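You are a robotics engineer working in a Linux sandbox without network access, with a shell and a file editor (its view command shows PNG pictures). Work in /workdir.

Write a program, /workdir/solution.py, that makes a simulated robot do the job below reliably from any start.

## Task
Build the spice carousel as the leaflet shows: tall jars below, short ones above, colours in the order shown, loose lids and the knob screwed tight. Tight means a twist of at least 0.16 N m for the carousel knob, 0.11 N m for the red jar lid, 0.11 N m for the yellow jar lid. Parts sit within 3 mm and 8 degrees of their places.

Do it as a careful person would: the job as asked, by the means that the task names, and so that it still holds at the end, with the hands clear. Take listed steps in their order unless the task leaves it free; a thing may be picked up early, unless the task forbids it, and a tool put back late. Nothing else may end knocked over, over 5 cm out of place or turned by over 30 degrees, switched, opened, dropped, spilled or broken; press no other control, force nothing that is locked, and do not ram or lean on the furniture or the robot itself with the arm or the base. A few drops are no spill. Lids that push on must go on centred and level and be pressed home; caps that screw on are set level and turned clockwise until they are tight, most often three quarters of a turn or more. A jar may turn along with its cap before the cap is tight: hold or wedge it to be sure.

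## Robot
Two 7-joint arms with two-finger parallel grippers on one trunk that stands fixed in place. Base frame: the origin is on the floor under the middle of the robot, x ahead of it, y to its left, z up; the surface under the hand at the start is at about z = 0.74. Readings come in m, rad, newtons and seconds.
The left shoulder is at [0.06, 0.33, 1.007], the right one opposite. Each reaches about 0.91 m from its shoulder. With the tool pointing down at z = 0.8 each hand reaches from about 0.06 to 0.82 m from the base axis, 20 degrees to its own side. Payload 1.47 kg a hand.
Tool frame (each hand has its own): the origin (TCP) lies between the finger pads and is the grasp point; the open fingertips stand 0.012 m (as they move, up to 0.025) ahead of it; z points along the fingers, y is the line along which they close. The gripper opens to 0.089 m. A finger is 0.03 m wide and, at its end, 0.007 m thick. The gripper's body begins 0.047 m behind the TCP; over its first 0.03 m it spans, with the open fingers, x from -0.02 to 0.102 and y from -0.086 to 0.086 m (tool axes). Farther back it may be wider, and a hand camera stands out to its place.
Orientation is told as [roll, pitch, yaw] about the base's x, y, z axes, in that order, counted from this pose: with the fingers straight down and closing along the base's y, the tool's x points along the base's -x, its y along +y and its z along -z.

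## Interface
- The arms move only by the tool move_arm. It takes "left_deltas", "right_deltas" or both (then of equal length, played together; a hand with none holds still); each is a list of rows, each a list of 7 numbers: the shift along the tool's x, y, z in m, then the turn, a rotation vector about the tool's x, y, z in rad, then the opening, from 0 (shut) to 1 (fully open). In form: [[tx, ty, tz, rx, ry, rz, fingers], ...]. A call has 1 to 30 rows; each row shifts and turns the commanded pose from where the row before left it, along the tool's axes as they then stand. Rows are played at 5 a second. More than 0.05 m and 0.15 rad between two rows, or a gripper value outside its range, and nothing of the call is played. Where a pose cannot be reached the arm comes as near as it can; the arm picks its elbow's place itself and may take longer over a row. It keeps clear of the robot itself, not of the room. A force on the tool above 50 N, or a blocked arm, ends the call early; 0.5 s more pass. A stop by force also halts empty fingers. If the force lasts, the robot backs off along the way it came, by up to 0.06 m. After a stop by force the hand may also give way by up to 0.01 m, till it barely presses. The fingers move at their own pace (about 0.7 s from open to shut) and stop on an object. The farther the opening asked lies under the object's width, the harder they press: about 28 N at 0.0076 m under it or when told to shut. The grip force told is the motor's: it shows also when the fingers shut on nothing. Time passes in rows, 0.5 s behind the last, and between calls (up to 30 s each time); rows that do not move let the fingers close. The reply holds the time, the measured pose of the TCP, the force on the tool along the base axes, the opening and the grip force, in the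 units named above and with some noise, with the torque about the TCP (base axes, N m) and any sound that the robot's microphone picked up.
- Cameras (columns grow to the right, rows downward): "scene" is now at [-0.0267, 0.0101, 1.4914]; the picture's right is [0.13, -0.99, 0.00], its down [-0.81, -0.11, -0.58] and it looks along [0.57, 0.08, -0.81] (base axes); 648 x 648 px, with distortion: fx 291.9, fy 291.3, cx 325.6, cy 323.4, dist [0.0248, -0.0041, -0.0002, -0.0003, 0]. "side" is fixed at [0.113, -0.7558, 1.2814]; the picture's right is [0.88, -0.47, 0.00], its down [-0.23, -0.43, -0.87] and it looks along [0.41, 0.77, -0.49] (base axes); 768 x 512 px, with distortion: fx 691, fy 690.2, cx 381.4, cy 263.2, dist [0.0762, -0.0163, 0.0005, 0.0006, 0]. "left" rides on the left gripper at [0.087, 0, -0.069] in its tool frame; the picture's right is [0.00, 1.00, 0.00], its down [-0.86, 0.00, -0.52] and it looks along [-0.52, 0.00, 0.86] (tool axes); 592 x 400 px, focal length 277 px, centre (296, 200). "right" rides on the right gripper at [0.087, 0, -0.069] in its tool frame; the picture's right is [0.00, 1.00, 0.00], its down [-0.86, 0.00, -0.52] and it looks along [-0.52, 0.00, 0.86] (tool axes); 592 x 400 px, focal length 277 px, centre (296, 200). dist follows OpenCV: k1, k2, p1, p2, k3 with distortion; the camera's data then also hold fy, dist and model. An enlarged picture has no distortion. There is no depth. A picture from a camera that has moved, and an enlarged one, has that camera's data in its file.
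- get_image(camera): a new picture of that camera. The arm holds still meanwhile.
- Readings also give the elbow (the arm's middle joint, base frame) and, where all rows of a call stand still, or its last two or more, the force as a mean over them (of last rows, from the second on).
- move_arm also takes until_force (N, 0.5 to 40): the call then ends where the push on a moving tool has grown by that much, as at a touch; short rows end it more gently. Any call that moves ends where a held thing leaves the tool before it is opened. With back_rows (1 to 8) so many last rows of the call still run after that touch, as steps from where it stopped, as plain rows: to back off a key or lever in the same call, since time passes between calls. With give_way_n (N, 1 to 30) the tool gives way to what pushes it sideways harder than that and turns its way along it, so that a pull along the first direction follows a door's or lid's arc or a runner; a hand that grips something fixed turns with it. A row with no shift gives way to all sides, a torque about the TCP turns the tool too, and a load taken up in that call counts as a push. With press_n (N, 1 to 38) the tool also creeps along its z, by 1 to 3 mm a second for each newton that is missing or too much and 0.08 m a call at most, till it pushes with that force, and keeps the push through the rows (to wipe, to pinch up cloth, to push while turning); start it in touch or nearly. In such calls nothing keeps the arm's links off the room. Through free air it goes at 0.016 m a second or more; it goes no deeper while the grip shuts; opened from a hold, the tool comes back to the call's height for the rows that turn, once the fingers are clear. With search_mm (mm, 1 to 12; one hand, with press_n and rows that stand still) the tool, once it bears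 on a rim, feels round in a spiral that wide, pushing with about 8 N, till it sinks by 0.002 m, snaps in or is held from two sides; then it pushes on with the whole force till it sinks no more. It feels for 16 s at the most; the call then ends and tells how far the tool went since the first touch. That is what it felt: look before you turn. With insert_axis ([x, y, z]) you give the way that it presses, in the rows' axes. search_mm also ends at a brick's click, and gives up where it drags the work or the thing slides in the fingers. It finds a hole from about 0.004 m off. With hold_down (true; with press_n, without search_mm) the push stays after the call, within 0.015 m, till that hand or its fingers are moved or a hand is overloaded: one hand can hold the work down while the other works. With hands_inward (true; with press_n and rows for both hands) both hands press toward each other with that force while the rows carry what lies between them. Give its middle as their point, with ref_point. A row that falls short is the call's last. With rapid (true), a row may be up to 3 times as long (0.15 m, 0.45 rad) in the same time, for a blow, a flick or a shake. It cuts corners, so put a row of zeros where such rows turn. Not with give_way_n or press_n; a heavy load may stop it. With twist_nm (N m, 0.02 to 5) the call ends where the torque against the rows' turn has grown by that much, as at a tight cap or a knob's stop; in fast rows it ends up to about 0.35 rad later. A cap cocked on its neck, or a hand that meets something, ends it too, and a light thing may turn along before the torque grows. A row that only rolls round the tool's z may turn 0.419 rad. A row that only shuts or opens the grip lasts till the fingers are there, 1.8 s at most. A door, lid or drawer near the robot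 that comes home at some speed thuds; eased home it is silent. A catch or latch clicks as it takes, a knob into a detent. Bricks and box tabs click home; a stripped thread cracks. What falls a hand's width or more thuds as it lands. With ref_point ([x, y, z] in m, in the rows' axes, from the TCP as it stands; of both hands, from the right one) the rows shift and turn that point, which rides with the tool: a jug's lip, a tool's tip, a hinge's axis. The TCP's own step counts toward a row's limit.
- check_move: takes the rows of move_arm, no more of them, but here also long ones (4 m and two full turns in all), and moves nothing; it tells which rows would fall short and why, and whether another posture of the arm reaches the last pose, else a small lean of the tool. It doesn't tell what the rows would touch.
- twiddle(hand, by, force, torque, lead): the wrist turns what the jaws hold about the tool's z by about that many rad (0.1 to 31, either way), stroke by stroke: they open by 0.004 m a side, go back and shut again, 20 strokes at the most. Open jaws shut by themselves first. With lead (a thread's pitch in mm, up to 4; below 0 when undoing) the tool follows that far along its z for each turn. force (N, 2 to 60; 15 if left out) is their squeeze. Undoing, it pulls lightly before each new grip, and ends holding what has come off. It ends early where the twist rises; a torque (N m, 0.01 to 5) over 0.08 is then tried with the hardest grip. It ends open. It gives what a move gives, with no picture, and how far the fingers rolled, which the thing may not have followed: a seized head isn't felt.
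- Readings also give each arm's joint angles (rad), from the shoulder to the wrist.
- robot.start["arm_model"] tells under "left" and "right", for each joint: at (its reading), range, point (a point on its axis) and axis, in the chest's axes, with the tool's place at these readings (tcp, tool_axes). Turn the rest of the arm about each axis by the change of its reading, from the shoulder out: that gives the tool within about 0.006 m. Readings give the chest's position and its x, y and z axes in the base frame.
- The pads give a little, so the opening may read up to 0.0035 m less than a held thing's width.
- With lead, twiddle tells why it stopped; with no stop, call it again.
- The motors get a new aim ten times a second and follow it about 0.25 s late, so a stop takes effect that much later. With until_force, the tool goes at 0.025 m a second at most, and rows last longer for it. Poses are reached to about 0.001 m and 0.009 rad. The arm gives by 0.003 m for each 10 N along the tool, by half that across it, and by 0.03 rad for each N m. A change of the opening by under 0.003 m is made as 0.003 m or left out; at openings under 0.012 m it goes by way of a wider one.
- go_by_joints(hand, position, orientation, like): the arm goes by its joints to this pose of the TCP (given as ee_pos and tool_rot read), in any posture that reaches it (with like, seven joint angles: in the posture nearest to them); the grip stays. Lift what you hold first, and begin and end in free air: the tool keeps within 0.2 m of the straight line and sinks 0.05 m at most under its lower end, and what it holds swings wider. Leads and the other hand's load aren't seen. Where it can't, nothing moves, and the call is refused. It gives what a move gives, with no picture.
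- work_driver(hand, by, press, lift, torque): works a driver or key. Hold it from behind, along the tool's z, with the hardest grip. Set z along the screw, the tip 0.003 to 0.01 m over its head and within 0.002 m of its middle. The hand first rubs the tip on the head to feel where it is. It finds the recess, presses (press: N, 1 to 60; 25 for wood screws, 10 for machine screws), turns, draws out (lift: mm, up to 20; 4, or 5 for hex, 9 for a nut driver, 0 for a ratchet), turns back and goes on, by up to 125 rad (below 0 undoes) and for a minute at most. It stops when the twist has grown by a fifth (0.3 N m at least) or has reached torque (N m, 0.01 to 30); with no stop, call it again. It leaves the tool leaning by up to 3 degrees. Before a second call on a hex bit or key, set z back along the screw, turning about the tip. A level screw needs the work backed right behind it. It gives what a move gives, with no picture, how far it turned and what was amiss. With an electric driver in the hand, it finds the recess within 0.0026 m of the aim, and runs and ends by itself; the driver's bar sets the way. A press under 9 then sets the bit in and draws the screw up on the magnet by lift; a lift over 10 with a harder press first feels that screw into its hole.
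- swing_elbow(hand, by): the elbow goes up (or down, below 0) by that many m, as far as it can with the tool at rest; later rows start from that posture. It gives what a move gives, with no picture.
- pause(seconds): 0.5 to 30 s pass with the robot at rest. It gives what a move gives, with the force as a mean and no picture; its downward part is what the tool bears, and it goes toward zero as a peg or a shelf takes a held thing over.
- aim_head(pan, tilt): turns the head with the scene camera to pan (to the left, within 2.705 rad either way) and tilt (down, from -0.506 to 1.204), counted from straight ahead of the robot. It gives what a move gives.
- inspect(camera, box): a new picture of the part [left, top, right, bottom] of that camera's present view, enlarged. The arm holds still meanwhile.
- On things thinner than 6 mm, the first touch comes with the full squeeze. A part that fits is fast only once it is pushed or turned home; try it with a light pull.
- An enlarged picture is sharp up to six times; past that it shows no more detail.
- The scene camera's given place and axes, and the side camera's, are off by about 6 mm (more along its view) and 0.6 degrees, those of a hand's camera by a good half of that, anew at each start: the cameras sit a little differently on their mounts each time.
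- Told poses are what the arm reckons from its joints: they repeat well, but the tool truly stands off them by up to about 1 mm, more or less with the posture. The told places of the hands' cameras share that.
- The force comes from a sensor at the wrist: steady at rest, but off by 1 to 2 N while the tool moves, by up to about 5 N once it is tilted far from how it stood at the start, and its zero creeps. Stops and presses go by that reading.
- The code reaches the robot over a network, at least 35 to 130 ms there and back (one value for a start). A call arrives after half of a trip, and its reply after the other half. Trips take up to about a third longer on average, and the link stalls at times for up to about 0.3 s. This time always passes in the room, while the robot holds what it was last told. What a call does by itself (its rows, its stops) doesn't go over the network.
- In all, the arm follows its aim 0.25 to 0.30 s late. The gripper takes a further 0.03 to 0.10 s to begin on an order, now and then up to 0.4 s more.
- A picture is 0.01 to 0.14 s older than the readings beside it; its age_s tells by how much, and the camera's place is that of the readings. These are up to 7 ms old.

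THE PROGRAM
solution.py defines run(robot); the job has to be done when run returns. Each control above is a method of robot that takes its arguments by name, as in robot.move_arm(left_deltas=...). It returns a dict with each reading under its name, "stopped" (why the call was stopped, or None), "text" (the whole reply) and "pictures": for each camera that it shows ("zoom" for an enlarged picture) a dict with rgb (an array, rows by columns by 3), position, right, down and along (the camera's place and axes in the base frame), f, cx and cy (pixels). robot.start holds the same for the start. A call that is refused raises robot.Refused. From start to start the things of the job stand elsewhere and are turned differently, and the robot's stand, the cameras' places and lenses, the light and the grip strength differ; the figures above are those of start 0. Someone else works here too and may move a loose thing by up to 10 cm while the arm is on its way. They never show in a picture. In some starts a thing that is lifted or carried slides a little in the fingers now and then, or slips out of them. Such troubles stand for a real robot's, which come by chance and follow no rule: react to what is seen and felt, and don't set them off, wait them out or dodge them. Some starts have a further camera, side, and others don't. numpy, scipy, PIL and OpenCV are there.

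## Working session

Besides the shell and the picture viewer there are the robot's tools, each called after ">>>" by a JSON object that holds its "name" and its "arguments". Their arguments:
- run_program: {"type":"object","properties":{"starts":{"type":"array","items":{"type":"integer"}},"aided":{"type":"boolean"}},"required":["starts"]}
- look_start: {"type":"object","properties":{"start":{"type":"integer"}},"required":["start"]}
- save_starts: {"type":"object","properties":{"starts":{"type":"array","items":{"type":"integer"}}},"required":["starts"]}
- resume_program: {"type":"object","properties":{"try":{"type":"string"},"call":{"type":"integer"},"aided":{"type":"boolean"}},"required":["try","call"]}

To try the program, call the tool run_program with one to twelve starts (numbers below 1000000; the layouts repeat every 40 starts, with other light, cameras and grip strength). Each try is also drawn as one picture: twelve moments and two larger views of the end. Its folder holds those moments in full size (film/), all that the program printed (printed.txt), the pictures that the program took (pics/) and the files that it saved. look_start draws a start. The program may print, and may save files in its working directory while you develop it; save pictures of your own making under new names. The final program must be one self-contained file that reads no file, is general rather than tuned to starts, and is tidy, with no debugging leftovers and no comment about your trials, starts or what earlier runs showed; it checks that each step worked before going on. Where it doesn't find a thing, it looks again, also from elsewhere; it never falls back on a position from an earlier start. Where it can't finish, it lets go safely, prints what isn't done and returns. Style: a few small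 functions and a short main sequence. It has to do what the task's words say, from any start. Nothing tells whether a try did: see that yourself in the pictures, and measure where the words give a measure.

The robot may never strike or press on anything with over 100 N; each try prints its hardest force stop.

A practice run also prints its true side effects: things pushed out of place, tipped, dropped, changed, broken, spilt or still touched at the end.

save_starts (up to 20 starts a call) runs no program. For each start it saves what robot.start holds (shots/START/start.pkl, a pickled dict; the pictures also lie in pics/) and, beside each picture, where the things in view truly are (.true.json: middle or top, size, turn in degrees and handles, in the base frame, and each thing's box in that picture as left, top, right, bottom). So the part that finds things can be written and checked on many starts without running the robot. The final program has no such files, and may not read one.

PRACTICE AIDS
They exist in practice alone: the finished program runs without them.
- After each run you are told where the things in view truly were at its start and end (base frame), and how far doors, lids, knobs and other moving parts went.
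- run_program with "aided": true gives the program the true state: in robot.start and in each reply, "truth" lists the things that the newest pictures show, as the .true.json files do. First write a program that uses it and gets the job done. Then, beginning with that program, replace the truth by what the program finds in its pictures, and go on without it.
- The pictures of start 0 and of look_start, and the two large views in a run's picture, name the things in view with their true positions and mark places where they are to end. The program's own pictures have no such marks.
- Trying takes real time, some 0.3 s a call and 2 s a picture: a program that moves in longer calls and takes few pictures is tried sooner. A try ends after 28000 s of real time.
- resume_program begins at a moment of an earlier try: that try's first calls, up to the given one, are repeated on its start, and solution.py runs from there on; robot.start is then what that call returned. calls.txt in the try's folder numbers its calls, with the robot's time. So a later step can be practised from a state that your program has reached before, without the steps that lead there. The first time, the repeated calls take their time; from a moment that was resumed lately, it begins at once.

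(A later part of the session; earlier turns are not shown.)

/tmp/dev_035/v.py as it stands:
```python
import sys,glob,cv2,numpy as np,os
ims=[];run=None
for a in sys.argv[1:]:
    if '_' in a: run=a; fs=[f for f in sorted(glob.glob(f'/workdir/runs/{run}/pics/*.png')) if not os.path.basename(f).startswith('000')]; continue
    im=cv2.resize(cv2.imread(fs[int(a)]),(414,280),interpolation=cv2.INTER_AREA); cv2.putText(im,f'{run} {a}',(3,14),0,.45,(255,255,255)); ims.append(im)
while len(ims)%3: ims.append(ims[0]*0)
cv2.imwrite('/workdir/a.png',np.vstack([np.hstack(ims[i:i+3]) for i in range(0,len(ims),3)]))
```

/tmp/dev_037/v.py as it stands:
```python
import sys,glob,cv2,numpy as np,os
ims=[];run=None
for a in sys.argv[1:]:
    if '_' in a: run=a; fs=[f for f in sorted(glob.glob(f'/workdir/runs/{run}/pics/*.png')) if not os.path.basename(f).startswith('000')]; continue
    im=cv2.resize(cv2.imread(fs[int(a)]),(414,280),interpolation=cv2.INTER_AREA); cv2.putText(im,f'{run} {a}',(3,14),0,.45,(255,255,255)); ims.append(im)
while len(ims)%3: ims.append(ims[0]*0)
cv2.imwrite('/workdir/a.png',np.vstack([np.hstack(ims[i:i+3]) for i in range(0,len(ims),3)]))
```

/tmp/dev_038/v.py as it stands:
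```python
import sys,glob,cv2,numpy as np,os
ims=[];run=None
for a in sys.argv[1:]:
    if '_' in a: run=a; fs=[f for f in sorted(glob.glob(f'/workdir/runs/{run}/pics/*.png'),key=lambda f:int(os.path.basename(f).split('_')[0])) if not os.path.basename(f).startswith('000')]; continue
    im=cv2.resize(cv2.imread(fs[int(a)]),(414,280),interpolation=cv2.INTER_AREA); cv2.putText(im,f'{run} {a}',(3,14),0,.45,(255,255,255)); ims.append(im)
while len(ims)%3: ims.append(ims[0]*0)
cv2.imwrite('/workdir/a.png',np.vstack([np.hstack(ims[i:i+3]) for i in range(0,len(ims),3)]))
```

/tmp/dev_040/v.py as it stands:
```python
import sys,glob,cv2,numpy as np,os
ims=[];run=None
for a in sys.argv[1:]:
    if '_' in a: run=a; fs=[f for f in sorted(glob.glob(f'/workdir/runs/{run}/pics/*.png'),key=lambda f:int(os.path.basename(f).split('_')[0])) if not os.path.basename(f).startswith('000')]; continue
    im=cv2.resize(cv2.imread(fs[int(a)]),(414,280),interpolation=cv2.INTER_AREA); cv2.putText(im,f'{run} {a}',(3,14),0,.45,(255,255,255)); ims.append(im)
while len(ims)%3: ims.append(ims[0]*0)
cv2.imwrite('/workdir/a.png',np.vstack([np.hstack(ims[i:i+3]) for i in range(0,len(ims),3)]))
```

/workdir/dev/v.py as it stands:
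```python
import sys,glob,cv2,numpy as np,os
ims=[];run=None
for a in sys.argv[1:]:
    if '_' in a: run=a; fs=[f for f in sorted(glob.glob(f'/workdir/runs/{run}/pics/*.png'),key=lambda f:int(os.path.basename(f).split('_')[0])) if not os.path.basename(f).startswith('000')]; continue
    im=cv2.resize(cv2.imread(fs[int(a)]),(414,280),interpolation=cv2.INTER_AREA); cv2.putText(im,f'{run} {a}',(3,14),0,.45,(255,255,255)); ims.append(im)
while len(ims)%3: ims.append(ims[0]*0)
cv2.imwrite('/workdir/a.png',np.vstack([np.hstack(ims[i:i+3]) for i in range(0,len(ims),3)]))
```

>>> {"name": "run_program", "arguments": {"starts": [57,58,59,63,64,65,69,76,91,95,74,49]}}

```text
start 57: the program ran to its end; ended at 1808 s after 1149 calls; force stops 0; side effects: none; picture: runs/043_start57/film.png
truly, at the start (base frame, m): carousel foot middle [0.691, 0.047, 0.831], turned -91.0 degrees; glide ring middle [0.561, 0.089, 0.75], turned -91.0 degrees; spacer sleeve middle [0.449, 0.184, 0.781], turned -31.0 degrees; carousel tray middle [0.704, 0.262, 0.761], turned -91.0 degrees; paprika jar middle [0.671, 0.394, 0.787], turned 117.0 degrees; cumin jar middle [0.507, 0.266, 0.787], turned -80.0 degrees; oregano jar middle [0.556, 0.337, 0.788], turned -130.0 degrees; salt jar middle [0.452, 0.344, 0.788], turned 11.0 degrees; pepper jar middle [0.586, 0.48, 0.788], turned -115.0 degrees; garlic jar middle [0.492, 0.45, 0.788], turned 44.0 degrees; carousel tray middle [0.698, -0.168, 0.761], turned -91.0 degrees; chili jar middle [0.585, -0.399, 0.77], turned 0.0 degrees; turmeric jar middle [0.683, -0.306, 0.773], turned 78.0 degrees; coriander jar middle [0.53, 0.186, 0.773], turned -92.0 degrees; thyme jar middle [0.493, -0.328, 0.773], turned -43.0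 degrees; cloves jar middle [0.526, -0.219, 0.773], turned -86.0 degrees
truly, at the end (base frame, m): carousel foot middle [0.691, 0.047, 0.831], turned -91.0 degrees; glide ring middle [0.691, 0.046, 0.768], turned 18.0 degrees; spacer sleeve middle [0.69, 0.047, 0.837], turned -23.0 degrees; carousel tray middle [0.691, 0.047, 0.787], turned 78.0 degrees; paprika jar middle [0.635, 0.059, 0.818], turned 99.0 degrees; cumin jar middle [0.653, 0.003, 0.818], turned 63.0 degrees; oregano jar middle [0.71, -0.007, 0.819], turned 1.0 degrees; salt jar middle [0.747, 0.036, 0.819], turned 151.0 degrees; pepper jar middle [0.729, 0.091, 0.819], turned 91.0 degrees; garlic jar middle [0.673, 0.102, 0.819], turned -129.0 degrees; carousel tray middle [0.69, 0.047, 0.887], turned -42.0 degrees; chili jar middle [0.632, 0.059, 0.903], turned 174.0 degrees; turmeric jar middle [0.65, 0.005, 0.904], turned 132.0 degrees; coriander jar middle [0.707, -0.008, 0.904], turned -69.0 degrees; thyme jar middle [0.747, 0.034, 0.904], turned 10.0 degrees; cloves jar middle [0.73, 0.09, 0.904], turned -46.0 degrees
DONE troubles 1 resurveys 1

start 58: the program ran to its end; ended at 2413 s after 1550 calls; force stops 0; side effects: none; picture: runs/043_start58/film.png
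truly, at the start (base frame, m): carousel foot middle [0.747, -0.045, 0.831], turned -90.0 degrees; glide ring middle [0.617, -0.005, 0.75], turned -90.0 degrees; spacer sleeve middle [0.555, -0.265, 0.781], turned 147.0 degrees; carousel tray middle [0.771, 0.196, 0.761], turned -7.0 degrees; paprika jar middle [0.581, 0.201, 0.787], turned -33.0 degrees; cumin jar middle [0.62, 0.132, 0.787], turned 10.0 degrees; oregano jar middle [0.69, 0.359, 0.788], turned 118.0 degrees; salt jar middle [0.604, 0.335, 0.788], turned 46.0 degrees; pepper jar middle [0.505, 0.364, 0.788], turned -84.0 degrees; garlic jar middle [0.511, 0.201, 0.788], turned 164.0 degrees; carousel tray middle [0.783, -0.293, 0.761], turned -91.0 degrees; chili jar middle [0.494, -0.434, 0.772], turned 172.0 degrees; turmeric jar middle [0.621, -0.233, 0.773], turned -97.0 degrees; coriander jar middle [0.617, -0.165, 0.773], turned -117.0 degrees; thyme jar middle [0.616, -0.502, 0.77], turned -47.0 degrees; cloves jar middle [0.504, -0.334, 0.773], turned 37.0 degrees
truly, at the end (base frame, m): carousel foot middle [0.747, -0.045, 0.831], turned -90.0 degrees; glide ring middle [0.747, -0.045, 0.768], turned -22.0 degrees; spacer sleeve middle [0.746, -0.045, 0.837], turned 177.0 degrees; carousel tray middle [0.747, -0.045, 0.787], turned -163.0 degrees; paprika jar middle [0.69, -0.032, 0.818], turned 152.0 degrees; cumin jar middle [0.708, -0.089, 0.818], turned -174.0 degrees; oregano jar middle [0.765, -0.1, 0.819], turned -144.0 degrees; salt jar middle [0.803, -0.057, 0.819], turned -147.0 degrees; pepper jar middle [0.786, -0.002, 0.819], turned 106.0 degrees; garlic jar middle [0.73, 0.011, 0.819], turned 39.0 degrees; carousel tray middle [0.748, -0.045, 0.887], turned 18.0 degrees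; chili jar middle [0.692, -0.033, 0.903], turned -59.0 degrees; turmeric jar middle [0.71, -0.089, 0.904], turned 175.0 degrees; coriander jar middle [0.766, -0.1, 0.904], turned -16.0 degrees; thyme jar middle [0.804, -0.056, 0.904], turned -171.0 degrees; cloves jar middle [0.786, -0.001, 0.904], turned 158.0 degrees
DONE troubles 1 resurveys 2

start 59: the program ran to its end; ended at 1568 s after 899 calls; force stops 0; side effects: none; picture: runs/043_start59/film.png
truly, at the start (base frame, m): carousel foot middle [0.745, 0.011, 0.831], turned -87.0 degrees; glide ring middle [0.831, 0.152, 0.75], turned -31.0 degrees; spacer sleeve middle [0.673, 0.15, 0.781], turned 160.0 degrees; carousel tray middle [0.752, 0.297, 0.761], turned 11.0 degrees; paprika jar middle [0.499, 0.392, 0.787], turned -133.0 degrees; cumin jar middle [0.61, 0.214, 0.787], turned -100.0 degrees; oregano jar middle [0.472, 0.305, 0.788], turned -93.0 degrees; salt jar middle [0.585, 0.393, 0.788], turned 126.0 degrees; pepper jar middle [0.499, 0.195, 0.788], turned -17.0 degrees; garlic jar middle [0.602, 0.283, 0.788], turned -81.0 degrees; carousel tray middle [0.765, -0.203, 0.761], turned -87.0 degrees; chili jar middle [0.575, -0.194, 0.772], turned 19.0 degrees; turmeric jar middle [0.513, -0.349, 0.773], turned -167.0 degrees; coriander jar middle [0.602, -0.064, 0.773], turned -73.0 degrees; thyme jar middle [0.601, -0.391, 0.773], turned -88.0 degrees; cloves jar middle [0.686, -0.364, 0.773], turned 145.0 degrees
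truly, at the end (base frame, m): carousel foot middle [0.745, 0.011, 0.831], turned -87.0 degrees; glide ring middle [0.745, 0.01, 0.768], turned -134.0 degrees; spacer sleeve middle [0.673, 0.15, 0.781], turned 160.0 degrees; carousel tray middle [0.745, 0.011, 0.787], turned -151.0 degrees; paprika jar middle [0.717, 0.062, 0.818], turned 54.0 degrees; cumin jar middle [0.687, 0.011, 0.818], turned -94.0 degrees; oregano jar middle [0.716, -0.04, 0.819], turned 64.0 degrees; salt jar middle [0.774, -0.039, 0.819], turned -92.0 degrees; pepper jar middle [0.802, 0.01, 0.819], turned -167.0 degrees; garlic jar middle [0.775, 0.06, 0.819], turned -125.0 degrees; carousel tray middle [0.765, -0.203, 0.761], turned -87.0 degrees; chili jar middle [0.575, -0.194, 0.772], turned 19.0 degrees; turmeric jar middle [0.513, -0.349, 0.773], turned -167.0 degrees; coriander jar middle [0.602, -0.064, 0.773], turned -73.0 degrees; thyme jar middle [0.601, -0.391, 0.773], turned -88.0 degrees; cloves jar middle [0.686, -0.364, 0.773], turned 145.0 degrees
FAILED 10 red lid of the tall jar troubles 4 resurveys 5

start 63: the program ran to its end; ended at 1979 s after 1299 calls; force stops 0; side effects: none; picture: runs/043_start63/film.png
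truly, at the start (base frame, m): carousel foot middle [0.801, 0.057, 0.831], turned 153.0 degrees; glide ring middle [0.659, 0.106, 0.75], turned -93.0 degrees; spacer sleeve middle [0.641, -0.24, 0.781], turned 60.0 degrees; carousel tray middle [0.807, 0.274, 0.761], turned -93.0 degrees; paprika jar middle [0.68, 0.384, 0.787], turned 41.0 degrees; cumin jar middle [0.58, 0.407, 0.787], turned -53.0 degrees; oregano jar middle [0.766, 0.41, 0.788], turned -174.0 degrees; salt jar middle [0.717, 0.477, 0.788], turned -73.0 degrees; pepper jar middle [0.573, 0.282, 0.788], turned 38.0 degrees; garlic jar middle [0.679, 0.277, 0.788], turned 49.0 degrees; carousel tray middle [0.779, -0.264, 0.761], turned -103.0 degrees; chili jar middle [0.647, -0.134, 0.772], turned 92.0 degrees; turmeric jar middle [0.56, -0.104, 0.773], turned 81.0 degrees; coriander jar middle [0.553, -0.216, 0.773], turned -97.0 degrees; thyme jar middle [0.639, -0.294, 0.773], turned 92.0 degrees; cloves jar middle [0.601, 0.089, 0.773], turned 84.0 degrees
truly, at the end (base frame, m): carousel foot middle [0.802, 0.057, 0.831], turned 153.0 degrees; glide ring middle [0.801, 0.056, 0.768], turned -176.0 degrees; spacer sleeve middle [0.801, 0.057, 0.837], turned 60.0 degrees; carousel tray middle [0.802, 0.057, 0.787], turned 89.0 degrees; paprika jar middle [0.745, 0.059, 0.818], turned -128.0 degrees; cumin jar middle [0.773, 0.007, 0.818], turned 54.0 degrees; oregano jar middle [0.83, 0.005, 0.819], turned -63.0 degrees; salt jar middle [0.859, 0.055, 0.819], turned 22.0 degrees; pepper jar middle [0.832, 0.106, 0.819], turned -73.0 degrees; garlic jar middle [0.775, 0.109, 0.819], turned -37.0 degrees; carousel tray middle [0.801, 0.056, 0.887], turned 29.0 degrees; chili jar middle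 [0.743, 0.058, 0.903], turned -127.0 degrees; turmeric jar middle [0.771, 0.008, 0.904], turned -168.0 degrees; coriander jar middle [0.829, 0.005, 0.904], turned 34.0 degrees; thyme jar middle [0.858, 0.055, 0.904], turned -99.0 degrees; cloves jar middle [0.832, 0.105, 0.904], turned -138.0 degrees
DONE troubles 0 resurveys 0

start 64: the program ran to its end; ended at 2030 s after 1324 calls; force stops 0; side effects: none; picture: runs/043_start64/film.png
truly, at the start (base frame, m): carousel foot middle [0.735, 0.112, 0.831], turned -90.0 degrees; glide ring middle [0.593, 0.231, 0.75], turned -113.0 degrees; spacer sleeve middle [0.829, -0.082, 0.781], turned -81.0 degrees; carousel tray middle [0.746, 0.315, 0.761], turned -177.0 degrees; paprika jar middle [0.614, 0.367, 0.787], turned 163.0 degrees; cumin jar middle [0.526, 0.095, 0.787], turned 72.0 degrees; oregano jar middle [0.667, 0.449, 0.788], turned 84.0 degrees; salt jar middle [0.546, 0.527, 0.788], turned 89.0 degrees; pepper jar middle [0.644, 0.619, 0.761], turned 176.0 degrees; garlic jar middle [0.533, 0.363, 0.788], turned -30.0 degrees; carousel tray middle [0.759, -0.22, 0.761], turned -171.0 degrees; chili jar middle [0.607, -0.089, 0.772], turned 95.0 degrees; turmeric jar middle [0.488, -0.235, 0.773], turned 113.0 degrees; coriander jar middle [0.544, 0.022, 0.773], turned -133.0 degrees; thyme jar middle [0.619, -0.295, 0.773], turned 56.0 degrees; cloves jar middle [0.485, -0.132, 0.773], turned -136.0 degrees
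truly, at the end (base frame, m): carousel foot middle [0.735, 0.112, 0.831], turned -90.0 degrees; glide ring middle [0.736, 0.112, 0.768], turned 127.0 degrees; spacer sleeve middle [0.735, 0.112, 0.837], turned -50.0 degrees; carousel tray middle [0.736, 0.111, 0.787], turned -147.0 degrees; paprika jar middle [0.677, 0.108, 0.818], turned 173.0 degrees; cumin jar middle [0.71, 0.059, 0.818], turned 102.0 degrees; oregano jar middle [0.767, 0.063, 0.819], turned -161.0 degrees; salt jar middle [0.794, 0.115, 0.819], turned 145.0 degrees; pepper jar middle [0.761, 0.163, 0.819], turned 142.0 degrees; garlic jar middle [0.705, 0.16, 0.819], turned -19.0 degrees; carousel tray middle [0.735, 0.112, 0.887], turned -27.0 degrees; chili jar middle [0.678, 0.11, 0.903], turned -119.0 degrees; turmeric jar middle [0.71, 0.06, 0.904], turned -124.0 degrees; coriander jar middle [0.766, 0.063, 0.904], turned 9.0 degrees; thyme jar middle [0.793, 0.115, 0.904], turned -129.0 degrees; cloves jar middle [0.761, 0.165, 0.904], turned -17.0 degrees
DONE troubles 2 resurveys 2

start 65: the program ran to its end; ended at 1687 s after 1100 calls; force stops 0; side effects: none; picture: runs/043_start65/film.png
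truly, at the start (base frame, m): carousel foot middle [0.696, -0.076, 0.831], turned -92.0 degrees; glide ring middle [0.706, 0.256, 0.75], turned 178.0 degrees; spacer sleeve middle [0.519, -0.144, 0.781], turned 150.0 degrees; carousel tray middle [0.711, 0.139, 0.761], turned -92.0 degrees; paprika jar middle [0.581, 0.178, 0.787], turned 58.0 degrees; cumin jar middle [0.439, -0.107, 0.787], turned 172.0 degrees; oregano jar middle [0.486, 0.32, 0.788], turned 21.0 degrees; salt jar middle [0.625, 0.324, 0.788], turned 12.0 degrees; pepper jar middle [0.482, 0.042, 0.788], turned 123.0 degrees; garlic jar middle [0.495, 0.113, 0.788], turned -6.0 degrees; carousel tray middle [0.7, -0.291, 0.761], turned -92.0 degrees; chili jar middle [0.631, -0.466, 0.772], turned -80.0 degrees; turmeric jar middle [0.47, -0.412, 0.773], turned -88.0 degrees; coriander jar middle [0.523, -0.266, 0.773], turned 22.0 degrees; thyme jar middle [0.555, -0.456, 0.773], turned 70.0 degrees; cloves jar middle [0.442, -0.286, 0.773], turned -145.0 degrees
truly, at the end (base frame, m): carousel foot middle [0.696, -0.076, 0.831], turned -92.0 degrees; glide ring middle [0.696, -0.076, 0.768], turned 52.0 degrees; spacer sleeve middle [0.696, -0.076, 0.837], turned 157.0 degrees; carousel tray middle [0.696, -0.076, 0.787], turned -42.0 degrees; paprika jar middle [0.638, -0.064, 0.818], turned 96.0 degrees; cumin jar middle [0.658, -0.121, 0.818], turned -162.0 degrees; oregano jar middle [0.715, -0.132, 0.819], turned 48.0 degrees; salt jar middle [0.753, -0.088, 0.819], turned -178.0 degrees; pepper jar middle [0.735, -0.034, 0.819], turned -149.0 degrees; garlic jar middle [0.679, -0.02, 0.819], turned 80.0 degrees; carousel tray middle [0.696, -0.077, 0.887], turned 18.0 degrees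; chili jar middle [0.64, -0.065, 0.903], turned 50.0 degrees; turmeric jar middle [0.658, -0.12, 0.904], turned 46.0 degrees; coriander jar middle [0.715, -0.133, 0.904], turned 122.0 degrees; thyme jar middle [0.754, -0.088, 0.904], turned -109.0 degrees; cloves jar middle [0.735, -0.033, 0.904], turned -29.0 degrees
DONE troubles 0 resurveys 1

start 69: the program ran to its end; ended at 2096 s after 1415 calls; force stops 0; side effects: none; picture: runs/043_start69/film.png
truly, at the start (base frame, m): carousel foot middle [0.693, -0.004, 0.831], turned -90.0 degrees; glide ring middle [0.536, 0.069, 0.75], turned 106.0 degrees; spacer sleeve middle [0.711, -0.342, 0.781], turned -159.0 degrees; carousel tray middle [0.785, 0.219, 0.761], turned -56.0 degrees; paprika jar middle [0.606, 0.135, 0.787], turned -159.0 degrees; cumin jar middle [0.568, 0.208, 0.787], turned -42.0 degrees; oregano jar middle [0.567, 0.501, 0.761], turned 164.0 degrees; salt jar middle [0.527, 0.363, 0.788], turned 6.0 degrees; pepper jar middle [0.474, 0.101, 0.788], turned -81.0 degrees; garlic jar middle [0.441, 0.262, 0.788], turned 65.0 degrees; carousel tray middle [0.702, -0.219, 0.761], turned -90.0 degrees; chili jar middle [0.57, -0.197, 0.772], turned -146.0 degrees; turmeric jar middle [0.655, -0.376, 0.773], turned 92.0 degrees; coriander jar middle [0.562, -0.123, 0.773], turned -117.0 degrees; thyme jar middle [0.508, -0.451, 0.771], turned 36.0 degrees; cloves jar middle [0.465, -0.208, 0.773], turned 9.0 degrees
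truly, at the end (base frame, m): carousel foot middle [0.694, -0.005, 0.831], turned -91.0 degrees; glide ring middle [0.694, -0.005, 0.768], turned -2.0 degrees; spacer sleeve middle [0.694, -0.005, 0.837], turned -153.0 degrees; carousel tray middle [0.694, -0.005, 0.787], turned 89.0 degrees; paprika jar middle [0.637, -0.005, 0.818], turned 40.0 degrees; cumin jar middle [0.664, -0.056, 0.818], turned 116.0 degrees; oregano jar middle [0.721, -0.056, 0.819], turned 34.0 degrees; salt jar middle [0.752, -0.006, 0.819], turned 134.0 degrees; pepper jar middle [0.724, 0.044, 0.819], turned 112.0 degrees; garlic jar middle [0.666, 0.046, 0.819], turned 12.0 degrees; carousel tray middle [0.694, -0.005, 0.887], turned 149.0 degrees; chili jar middle [0.636, -0.003, 0.903], turned 69.0 degrees; turmeric jar middle [0.665, -0.056, 0.904], turned 162.0 degrees; coriander jar middle [0.724, -0.055, 0.904], turned 116.0 degrees; thyme jar middle [0.752, -0.006, 0.904], turned 45.0 degrees; cloves jar middle [0.725, 0.044, 0.904], turned -102.0 degrees
DONE troubles 2 resurveys 2

start 76: the program ran to its end; ended at 1853 s after 1198 calls; force stops 0; side effects: none; picture: runs/043_start76/film.png
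truly, at the start (base frame, m): carousel foot middle [0.71, 0.003, 0.831], turned -90.0 degrees; glide ring middle [0.517, 0.065, 0.75], turned 41.0 degrees; spacer sleeve middle [0.464, -0.25, 0.781], turned -3.0 degrees; carousel tray middle [0.759, 0.202, 0.761], turned 165.0 degrees; paprika jar middle [0.704, 0.365, 0.787], turned 127.0 degrees; cumin jar middle [0.592, 0.186, 0.787], turned 75.0 degrees; oregano jar middle [0.555, 0.501, 0.78], turned -74.0 degrees; salt jar middle [0.466, 0.369, 0.788], turned -14.0 degrees; pepper jar middle [0.5, 0.163, 0.788], turned 132.0 degrees; garlic jar middle [0.5, 0.243, 0.788], turned 132.0 degrees; carousel tray middle [0.72, -0.212, 0.761], turned -90.0 degrees; chili jar middle [0.496, -0.163, 0.772], turned -68.0 degrees; turmeric jar middle [0.469, -0.335, 0.773], turned 26.0 degrees; coriander jar middle [0.539, -0.012, 0.773], turned 30.0 degrees; thyme jar middle [0.579, -0.306, 0.773], turned 18.0 degrees; cloves jar middle [0.586, -0.228, 0.773], turned 65.0 degrees
truly, at the end (base frame, m): carousel foot middle [0.709, 0.003, 0.831], turned -90.0 degrees; glide ring middle [0.71, 0.003, 0.768], turned 102.0 degrees; spacer sleeve middle [0.71, 0.003, 0.837], turned 15.0 degrees; carousel tray middle [0.71, 0.002, 0.787], turned -61.0 degrees; paprika jar middle [0.659, 0.032, 0.818], turned -166.0 degrees; cumin jar middle [0.659, -0.027, 0.818], turned 88.0 degrees; oregano jar middle [0.71, -0.055, 0.819], turned -40.0 degrees; salt jar middle [0.761, -0.026, 0.819], turned 83.0 degrees; pepper jar middle [0.76, 0.03, 0.819], turned -73.0 degrees; garlic jar middle [0.711, 0.061, 0.819], turned -102.0 degrees; carousel tray middle [0.709, 0.002, 0.887], turned -119.0 degrees; chili jar middle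 [0.658, 0.03, 0.903], turned -122.0 degrees; turmeric jar middle [0.659, -0.027, 0.904], turned -1.0 degrees; coriander jar middle [0.71, -0.055, 0.904], turned -31.0 degrees; thyme jar middle [0.759, -0.026, 0.904], turned -18.0 degrees; cloves jar middle [0.758, 0.033, 0.904], turned 44.0 degrees
DONE troubles 0 resurveys 1

start 91: the program ran to its end; ended at 1741 s after 1160 calls; force stops 0; side effects: none; picture: runs/043_start91/film.png
truly, at the start (base frame, m): carousel foot middle [0.73, 0.074, 0.831], turned -90.0 degrees; glide ring middle [0.581, 0.078, 0.75], turned -89.0 degrees; spacer sleeve middle [0.514, -0.079, 0.781], turned 98.0 degrees; carousel tray middle [0.763, 0.329, 0.761], turned -153.0 degrees; paprika jar middle [0.599, 0.354, 0.787], turned 169.0 degrees; cumin jar middle [0.588, 0.273, 0.787], turned -125.0 degrees; oregano jar middle [0.503, 0.154, 0.788], turned -113.0 degrees; salt jar middle [0.518, 0.471, 0.788], turned 126.0 degrees; pepper jar middle [0.497, 0.221, 0.788], turned -6.0 degrees; garlic jar middle [0.504, 0.331, 0.788], turned 8.0 degrees; carousel tray middle [0.741, -0.141, 0.761], turned -90.0 degrees; chili jar middle [0.545, -0.31, 0.772], turned 33.0 degrees; turmeric jar middle [0.5, -0.229, 0.773], turned -97.0 degrees; coriander jar middle [0.615, -0.151, 0.773], turned 87.0 degrees; thyme jar middle [0.625, -0.322, 0.773], turned 47.0 degrees; cloves jar middle [0.493, -0.146, 0.773], turned -91.0 degrees
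truly, at the end (base frame, m): carousel foot middle [0.73, 0.074, 0.831], turned -90.0 degrees; glide ring middle [0.73, 0.074, 0.768], turned 16.0 degrees; spacer sleeve middle [0.73, 0.075, 0.837], turned 95.0 degrees; carousel tray middle [0.73, 0.074, 0.787], turned 33.0 degrees; paprika jar middle [0.673, 0.071, 0.818], turned -32.0 degrees; cumin jar middle [0.705, 0.022, 0.818], turned -58.0 degrees; oregano jar middle [0.763, 0.026, 0.819], turned 95.0 degrees; salt jar middle [0.79, 0.077, 0.819], turned -74.0 degrees; pepper jar middle [0.757, 0.127, 0.819], turned 177.0 degrees; garlic jar middle [0.699, 0.122, 0.819], turned -132.0 degrees; carousel tray middle [0.73, 0.075, 0.887], turned -148.0 degrees; chili jar middle [0.673, 0.073, 0.903], turned -7.0 degrees; turmeric jar middle [0.704, 0.023, 0.904], turned -161.0 degrees; coriander jar middle [0.762, 0.027, 0.904], turned 24.0 degrees; thyme jar middle [0.789, 0.079, 0.904], turned -1.0 degrees; cloves jar middle [0.756, 0.127, 0.904], turned -139.0 degrees
DONE troubles 0 resurveys 2

start 95: the program ran to its end; ended at 1784 s after 1208 calls; force stops 0; side effects: none; picture: runs/043_start95/film.png
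truly, at the start (base frame, m): carousel foot middle [0.738, 0.05, 0.831], turned -88.0 degrees; glide ring middle [0.466, 0.373, 0.75], turned 163.0 degrees; spacer sleeve middle [0.629, -0.265, 0.781], turned 65.0 degrees; carousel tray middle [0.755, 0.273, 0.761], turned 13.0 degrees; paprika jar middle [0.596, 0.324, 0.787], turned 171.0 degrees; cumin jar middle [0.603, 0.164, 0.787], turned 97.0 degrees; oregano jar middle [0.495, 0.44, 0.788], turned 96.0 degrees; salt jar middle [0.645, 0.457, 0.788], turned 151.0 degrees; pepper jar middle [0.521, 0.201, 0.788], turned 134.0 degrees; garlic jar middle [0.518, 0.281, 0.788], turned 134.0 degrees; carousel tray middle [0.757, -0.164, 0.761], turned -88.0 degrees; chili jar middle [0.718, -0.306, 0.772], turned -22.0 degrees; turmeric jar middle [0.518, -0.126, 0.773], turned -168.0 degrees; coriander jar middle [0.525, 0.132, 0.773], turned 93.0 degrees; thyme jar middle [0.494, -0.275, 0.773], turned -88.0 degrees; cloves jar middle [0.639, -0.333, 0.773], turned 146.0 degrees
truly, at the end (base frame, m): carousel foot middle [0.694, -0.004, 0.831], turned -71.0 degrees; glide ring middle [0.694, -0.004, 0.768], turned -23.0 degrees; spacer sleeve middle [0.694, -0.004, 0.837], turned 105.0 degrees; carousel tray middle [0.694, -0.004, 0.787], turned -26.0 degrees; paprika jar middle [0.635, -0.008, 0.818], turned 163.0 degrees; cumin jar middle [0.667, -0.057, 0.818], turned 75.0 degrees; oregano jar middle [0.727, -0.052, 0.819], turned -131.0 degrees; salt jar middle [0.751, 0.0, 0.819], turned -56.0 degrees; pepper jar middle [0.719, 0.047, 0.819], turned 40.0 degrees; garlic jar middle [0.661, 0.044, 0.819], turned 100.0 degrees; carousel tray middle [0.694, -0.004, 0.887], turned 94.0 degrees; chili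 jar middle [0.637, -0.007, 0.903], turned -155.0 degrees; turmeric jar middle [0.669, -0.056, 0.904], turned 5.0 degrees; coriander jar middle [0.726, -0.053, 0.904], turned -122.0 degrees; thyme jar middle [0.753, 0.0, 0.904], turned 103.0 degrees; cloves jar middle [0.72, 0.048, 0.904], turned -81.0 degrees
DONE troubles 2 resurveys 2

start 74: the program ran to its end; ended at 2212 s after 1441 calls; force stops 0; side effects: none; picture: runs/043_start74/film.png
truly, at the start (base frame, m): carousel foot middle [0.774, 0.093, 0.831], turned -89.0 degrees; glide ring middle [0.558, 0.15, 0.75], turned 130.0 degrees; spacer sleeve middle [0.509, -0.036, 0.781], turned 115.0 degrees; carousel tray middle [0.845, 0.316, 0.761], turned -159.0 degrees; paprika jar middle [0.61, 0.588, 0.761], turned 7.0 degrees; cumin jar middle [0.643, 0.211, 0.787], turned 96.0 degrees; oregano jar middle [0.546, 0.516, 0.788], turned 86.0 degrees; salt jar middle [0.717, 0.468, 0.788], turned 173.0 degrees; pepper jar middle [0.622, 0.141, 0.788], turned 4.0 degrees; garlic jar middle [0.677, 0.276, 0.788], turned -159.0 degrees; carousel tray middle [0.786, -0.122, 0.761], turned -89.0 degrees; chili jar middle [0.66, -0.184, 0.772], turned -101.0 degrees; turmeric jar middle [0.533, -0.288, 0.773], turned -135.0 degrees; coriander jar middle [0.645, -0.029, 0.773], turned -116.0 degrees; thyme jar middle [0.613, -0.297, 0.773], turned 169.0 degrees; cloves jar middle [0.584, -0.166, 0.773], turned -55.0 degrees
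truly, at the end (base frame, m): carousel foot middle [0.775, 0.092, 0.831], turned -90.0 degrees; glide ring middle [0.775, 0.093, 0.768], turned -146.0 degrees; spacer sleeve middle [0.774, 0.093, 0.837], turned 105.0 degrees; carousel tray middle [0.775, 0.093, 0.787], turned -43.0 degrees; paprika jar middle [0.719, 0.106, 0.818], turned 49.0 degrees; cumin jar middle [0.736, 0.051, 0.818], turned 166.0 degrees; oregano jar middle [0.793, 0.038, 0.819], turned 170.0 degrees; salt jar middle [0.832, 0.079, 0.819], turned -43.0 degrees; pepper jar middle [0.816, 0.135, 0.819], turned 148.0 degrees; garlic jar middle [0.759, 0.148, 0.819], turned 135.0 degrees; carousel tray middle [0.775, 0.092, 0.887], turned -104.0 degrees; chili jar middle [0.72, 0.106, 0.903], turned -70.0 degrees; turmeric jar middle [0.734, 0.05, 0.904], turned -140.0 degrees; coriander jar middle [0.791, 0.035, 0.904], turned -108.0 degrees; thyme jar middle [0.831, 0.077, 0.904], turned 146.0 degrees; cloves jar middle [0.816, 0.133, 0.904], turned -47.0 degrees
DONE troubles 3 resurveys 3

start 49: the program ran to its end; ended at 2130 s after 1382 calls; force stops 0; side effects: none; picture: runs/043_start49/film.png
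truly, at the start (base frame, m): carousel foot middle [0.762, -0.021, 0.831], turned -65.0 degrees; glide ring middle [0.62, -0.024, 0.75], turned 82.0 degrees; spacer sleeve middle [0.599, -0.231, 0.781], turned -145.0 degrees; carousel tray middle [0.747, 0.18, 0.761], turned -89.0 degrees; paprika jar middle [0.567, 0.245, 0.787], turned 82.0 degrees; cumin jar middle [0.712, 0.312, 0.787], turned 179.0 degrees; oregano jar middle [0.512, 0.045, 0.788], turned -120.0 degrees; salt jar middle [0.679, 0.379, 0.788], turned -123.0 degrees; pepper jar middle [0.528, 0.122, 0.788], turned 133.0 degrees; garlic jar middle [0.599, 0.374, 0.788], turned 31.0 degrees; carousel tray middle [0.752, -0.25, 0.761], turned -89.0 degrees; chili jar middle [0.602, -0.333, 0.772], turned 108.0 degrees; turmeric jar middle [0.486, -0.431, 0.773], turned -139.0 degrees; coriander jar middle [0.618, -0.133, 0.773], turned 95.0 degrees; thyme jar middle [0.659, -0.46, 0.773], turned 129.0 degrees; cloves jar middle [0.489, -0.276, 0.773], turned -96.0 degrees
truly, at the end (base frame, m): carousel foot middle [0.762, -0.021, 0.831], turned -65.0 degrees; spacer sleeve middle [0.762, -0.021, 0.837], turned -161.0 degrees; carousel tray middle [0.763, -0.022, 0.787], turned 75.0 degrees; paprika jar middle [0.707, -0.005, 0.818], turned -93.0 degrees; cumin jar middle [0.72, -0.062, 0.818], turned -142.0 degrees; oregano jar middle [0.778, -0.077, 0.819], turned 83.0 degrees; salt jar middle [0.818, -0.036, 0.819], turned 34.0 degrees; pepper jar middle [0.804, 0.02, 0.819], turned -53.0 degrees; garlic jar middle [0.747, 0.034, 0.819], turned -52.0 degrees; carousel tray middle [0.762, -0.021, 0.887], turned -105.0 degrees; chili jar middle [0.706, -0.005, 0.903], turned 106.0 degrees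; turmeric jar middle [0.72, -0.061, 0.904], turned -83.0 degrees; coriander jar middle [0.777, -0.077, 0.904], turned 60.0 degrees; thyme jar middle [0.818, -0.036, 0.904], turned -47.0 degrees; cloves jar middle [0.803, 0.02, 0.904], turned -101.0 degrees; ginger jar middle [0.746, 0.035, 0.904], turned 42.0 degrees
DONE troubles 3 resurveys 3
```

```bash
cd /workdir; cp -r dev /tmp/dev_043; for r in runs/043_*; do echo "== $r $(grep -h "tight after" $r/log.txt | cut -d' ' -f4 | tr '\n' ' ')"; grep -h "^Trouble" $r/log.txt | sed 's/; the commanded.*//' | cut -c1-120| head -8; done; sed -n '/== 10/,$p' runs/043_start59/log.txt | grep -v "refit wood tray" | cut -c1-170 | head -70
```

```text
== runs/043_start49 6.41 6.36 6.34 37.91 
Trouble: the left hand closed to 0.0000 m, not on something 0.0400 m wide
Trouble: the right arm was stopped: stopped in row 2 (right hand): the held thing left the tool
Trouble: the right arm was stopped: stopped in row 2 (right hand): the held thing left the tool
== runs/043_start57 6.37 6.31 6.31 37.83 
Trouble: the left arm was stopped: stopped in row 2 (left hand): the held thing left the tool
== runs/043_start58 6.33 6.29 6.39 39.79 
Trouble: the right arm was stopped: stopped in row 9 (right hand): the held thing left the tool
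== runs/043_start59 6.33 
Trouble: the red lid doesn't go on to its seat
Trouble: can't find the red open tall jar
Trouble: can't find the red open tall jar
Trouble: can't find the red open tall jar
== runs/043_start63 6.35 6.49 6.35 37.52 
== runs/043_start64 6.36 6.48 6.32 37.36 
Trouble: the left arm was stopped: stopped in row 7 (left hand): the held thing left the tool
Trouble: the right hand closed to 0.0448 m, not on something 0.0420 m wide
== runs/043_start65 6.34 6.31 6.32 37.49 
== runs/043_start69 6.33 6.36 6.51 37.37 
Trouble: the right arm was stopped: stopped in row 2 (right hand): the held thing left the tool
Trouble: the right arm was stopped: stopped in row 8 (right hand): the held thing left the tool
== runs/043_start74 6.34 6.33 0.05 0.05 8.17 37.24 
Trouble: the right arm was stopped: stopped in row 2 (right hand): the held thing left the tool
Trouble: the red lid was cocked on its thread
Trouble: the red lid was cocked on its thread
== runs/043_start76 6.34 6.35 6.62 37.67 
== runs/043_start91 6.34 6.48 6.31 37.84 
== runs/043_start95 6.34 6.35 6.33 6.45 37.85 
Trouble: the wood foot isn't where it should be
Trouble: the left arm falls short
== 10 red lid of the tall jar call 555 clock 841.0 real 757
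[555/93] take red lid [0.4965 0.1031 0.753 ] left hold 2 head -0.52 -0.27 cost 0.0 0.0
[570/95]    in hand 0.94 [-0.  -0.1 -0.5] 0.0428
[575/95]    lowered True [1.6 0.7 8. ] [-0.7  0.3  1.7]
[578/96]    in hand 0.88 [ 0.7 -0.5  1.3] 0.0428
[583/96]    lowered True [2.3 1.  8.1] [-0.1  0.3  1.6]
[586/97]    in hand 0.89 [ 0.6 -0.4  1.1] 0.0428
[591/97]    lowered True [ 2.  -0.1  7.9] [-0.6  0.3  1.7]
[594/98]    in hand 0.81 [ 0.9 -0.7  1.5] 0.0428
[599/98]    lowered True [ 1.7 -0.3  8.3] [-0.6  0.3  1.7]
Trouble: the red lid doesn't go on to its seat
[608/98] resurvey
[643/112]    confirm red open tall jar 0.37 [-2.1 -1.8  2. ] 0.051 red
[669/124]    confirm red open tall jar 0.35 [-1.3917 -1.5037  0.8724] 0.025 red
[697/136]    confirm red open tall jar 0.33 [-1.3927 -1.4791  0.6204] 0.02 red
Trouble: can't find the red open tall jar
[705/136] resurvey
[740/150]    confirm red open tall jar 0.35 [-1.4411 -1.364   1.5911] 0.038 red
[766/162]    confirm red open tall jar 0.34 [-1.4046 -1.3765  1.3977] 0.023 red
[794/174]    confirm red open tall jar 0.32 [-1.353  -1.1339  1.3657] 0.023 red
Trouble: can't find the red open tall jar
[802/174] resurvey
[837/188]    confirm red open tall jar 0.32 [-1.9 -2.   1.9] 0.045 red
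[863/200]    confirm red open tall jar 0.35 [-1.4 -1.7  0.7] 0.027 red
[891/212]    confirm red open tall jar 0.32 [-1.2768 -1.4679  1.1212] 0.022 red
Trouble: can't find the red open tall jar
FAILED 10 red lid of the tall jar troubles 4 resurveys 5
```

```bash
cd /workdir; sed -n '/== 10/,$p' runs/043_start59/log.txt | head -16 | cut -c1-150; grep -n -B3 -A4 "red open tall" runs/043_start59/log.txt | head -40 | cut -c1-150; python3 dev/v.py 043_start59 93 95 96 98 111 112
```

```text
== 10 red lid of the tall jar call 555 clock 841.0 real 757
[555/93] take red lid [0.4965 0.1031 0.753 ] left hold 2 head -0.52 -0.27 cost 0.0 0.0
[570/95]    in hand 0.94 [-0.  -0.1 -0.5] 0.0428
[575/95]    lowered True [1.6 0.7 8. ] [-0.7  0.3  1.7]
[578/96]    in hand 0.88 [ 0.7 -0.5  1.3] 0.0428
[583/96]    lowered True [2.3 1.  8.1] [-0.1  0.3  1.6]
[586/97]    in hand 0.89 [ 0.6 -0.4  1.1] 0.0428
[591/97]    lowered True [ 2.  -0.1  7.9] [-0.6  0.3  1.7]
[594/98]    in hand 0.81 [ 0.9 -0.7  1.5] 0.0428
[599/98]    lowered True [ 1.7 -0.3  8.3] [-0.6  0.3  1.7]
Trouble: the red lid doesn't go on to its seat
[608/98] resurvey
[632/110]    refit wood tray 0.88 [0.1 0.3] 0.2 [0.7447 0.0107 0.772 ] [ 0.011 -0.003] 2.085
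[643/112]    refit wood tray 0.88 [-0.2 -0.4] -0.7 [0.7445 0.0103 0.772 ] [0.01  0.005] 2.083
[643/112]    confirm red open tall jar 0.37 [-2.1 -1.8  2. ] 0.051 red
[669/124]    confirm red open tall jar 0.35 [-1.3917 -1.5037  0.8724] 0.025 red
20-[110/24]    refit black tall jar 1.07 [ 0.9 -0.9] 0.8 [0.7001 0.0456 0.7745] [-0.045  0.029] -1.704
21-== 3 tall jars call 110 clock 175.0 real 192
22-[110/24] costs blue 0.69 red 0.25 green 0.38 white 0.32 yellow 0.53
23:[110/24] take red open tall jar [0.4983 0.3926 0.787 ] left hold 1 head 0.52 -0.13 cost 0.01 0.05
24-[127/26]    in hand 1.08 [ 0.7  0.2 -0.1] 0.042
25-[127/26]    refit wood tray 0.72 [-0.3  0.2] 0.5 [0.745  0.0112 0.772 ] [-0.036  0.03 ] -1.705
26-[131/26]    lowered False [-0.798   0.0301 -0.4221] [0.1 0.  0.1]
27-[135/27]    refit wood tray 0.96 [0.3 0.3] 0.2 [0.7452 0.0115 0.772 ] [-0.043 -0.012] -1.684
28:[135/27]    refit red open tall jar 1.11 [-0.6 -0.2] 0.6 [ 0.7379 -0.0464  0.776 ] [-0.05  -0.013] -1.684
29-== 4 tall jars call 135 clock 211.2 real 220
30-[135/27] costs blue 0.72 green 0.43 white 0.26 yellow 1.36
31-[135/27] take white tall jar [0.6018 0.2836 0.788 ] left hold 0 head 0.26 0.41 cost 0.01 0.05
32-[140/28]    confirm white tall jar 0.17 [-11.5   2.1  -0.4] 0.221 white
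--
69-[315/59]    refit white tall jar 1.01 [ 0.7 -0.2] 0.4 [ 0.692  -0.0113  0.7764] [-0.01  0.01] -1.696
70-== 7 tall jars call 315 clock 491.5 real 477
71-[315/59] costs yellow 1.54
72:[315/59] turn -0.92 by red open tall jar right 1
73-[321/60]    refit wood tray 0.99 [-0.1 -0.1] -0.4 [0.7448 0.0113 0.772 ] [-0.017  0.008] -1.696
74:[321/60]    refit red open tall jar 1.11 [-0.6 -0. ] -0.6 [ 0.7368 -0.0463  0.7774] [-0.011  0.007] -1.696
75-[330/61]    refit wood tray 0.97 [-0.9 -0.1] -1.1 [0.7439 0.0112 0.772 ] [0.004 0.021] -2.636
76:[330/61] turn -0.911 by red open tall jar right 0
77-[335/62]    refit wood tray 0.96 [0.4 0.3] -1.3 [0.7443 0.0115 0.772 ] [-0.003  0.017] -2.636
78:[335/62]    refit red open tall jar 1.04 [1.1 2.1] -0.7 [ 0.6942 -0.0139  0.7773] [-0.01  -0.009] -2.636
79-[347/63]    refit wood tray 0.93 [-0.1 -0.8] -0.4 [0.7442 0.0106 0.772 ] [0.01  0.017] 2.727
80:[347/63] turn -0.901 by red open tall jar right 3
81-[352/64]    refit wood tray 0.94 [-0.4  0.2] -0.6 [0.7438 0.0109 0.772 ] [0.01  0.012] 2.725
82:[352/64]    refit red open tall jar 0.95 [-1.2 -0.7] -0.6 [0.6921 0.0347 0.7772] [-0.003  0.017] 2.725
83-[360/65]    refit wood tray 0.96 [0.7 0.2] -0.5 [0.7445 0.0111 0.772 ] [ 0.014 -0.004] 1.821
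84-[360/65] take yellow open tall jar [0.6092 0.2138 0.787 ] left hold 0 head -0.0 -0.27 cost 0.0 0.0
85-[378/67]    in hand 0.99 [-0.6  0.1 -0.4] 0.042
86-[378/67]    refit wood tray 0.97 [0.3 0.3] -0.8 [0.7448 0.0113 0.772 ] [ 0.009 -0.002] 1.823
--
93-[392/69] resurvey
94-[418/81]    refit wood tray 0.87 [-0.2  0.2] 0.2 [0.7449 0.0112 0.772 ] [-0.001  0.   ] 1.82
95-[429/83]    refit wood tray 0.91 [-0.4  0.2] -0.2 [0.7444 0.0114 0.772 ] [ 0.003 -0.   ] 1.822
96:[429/83]    shows? red open tall jar 1.06 wood
97-[429/83]    confirm yellow lid 1.07 [ 2.9 -1.7  6.2] 0.0 yellow
98-[429/83] Replan
99-[429/83] take yellow lid [ 0.5382 -0.079   0.753 ] right hold 2 head 0.78 1.04 cost 0.0 0.02
```

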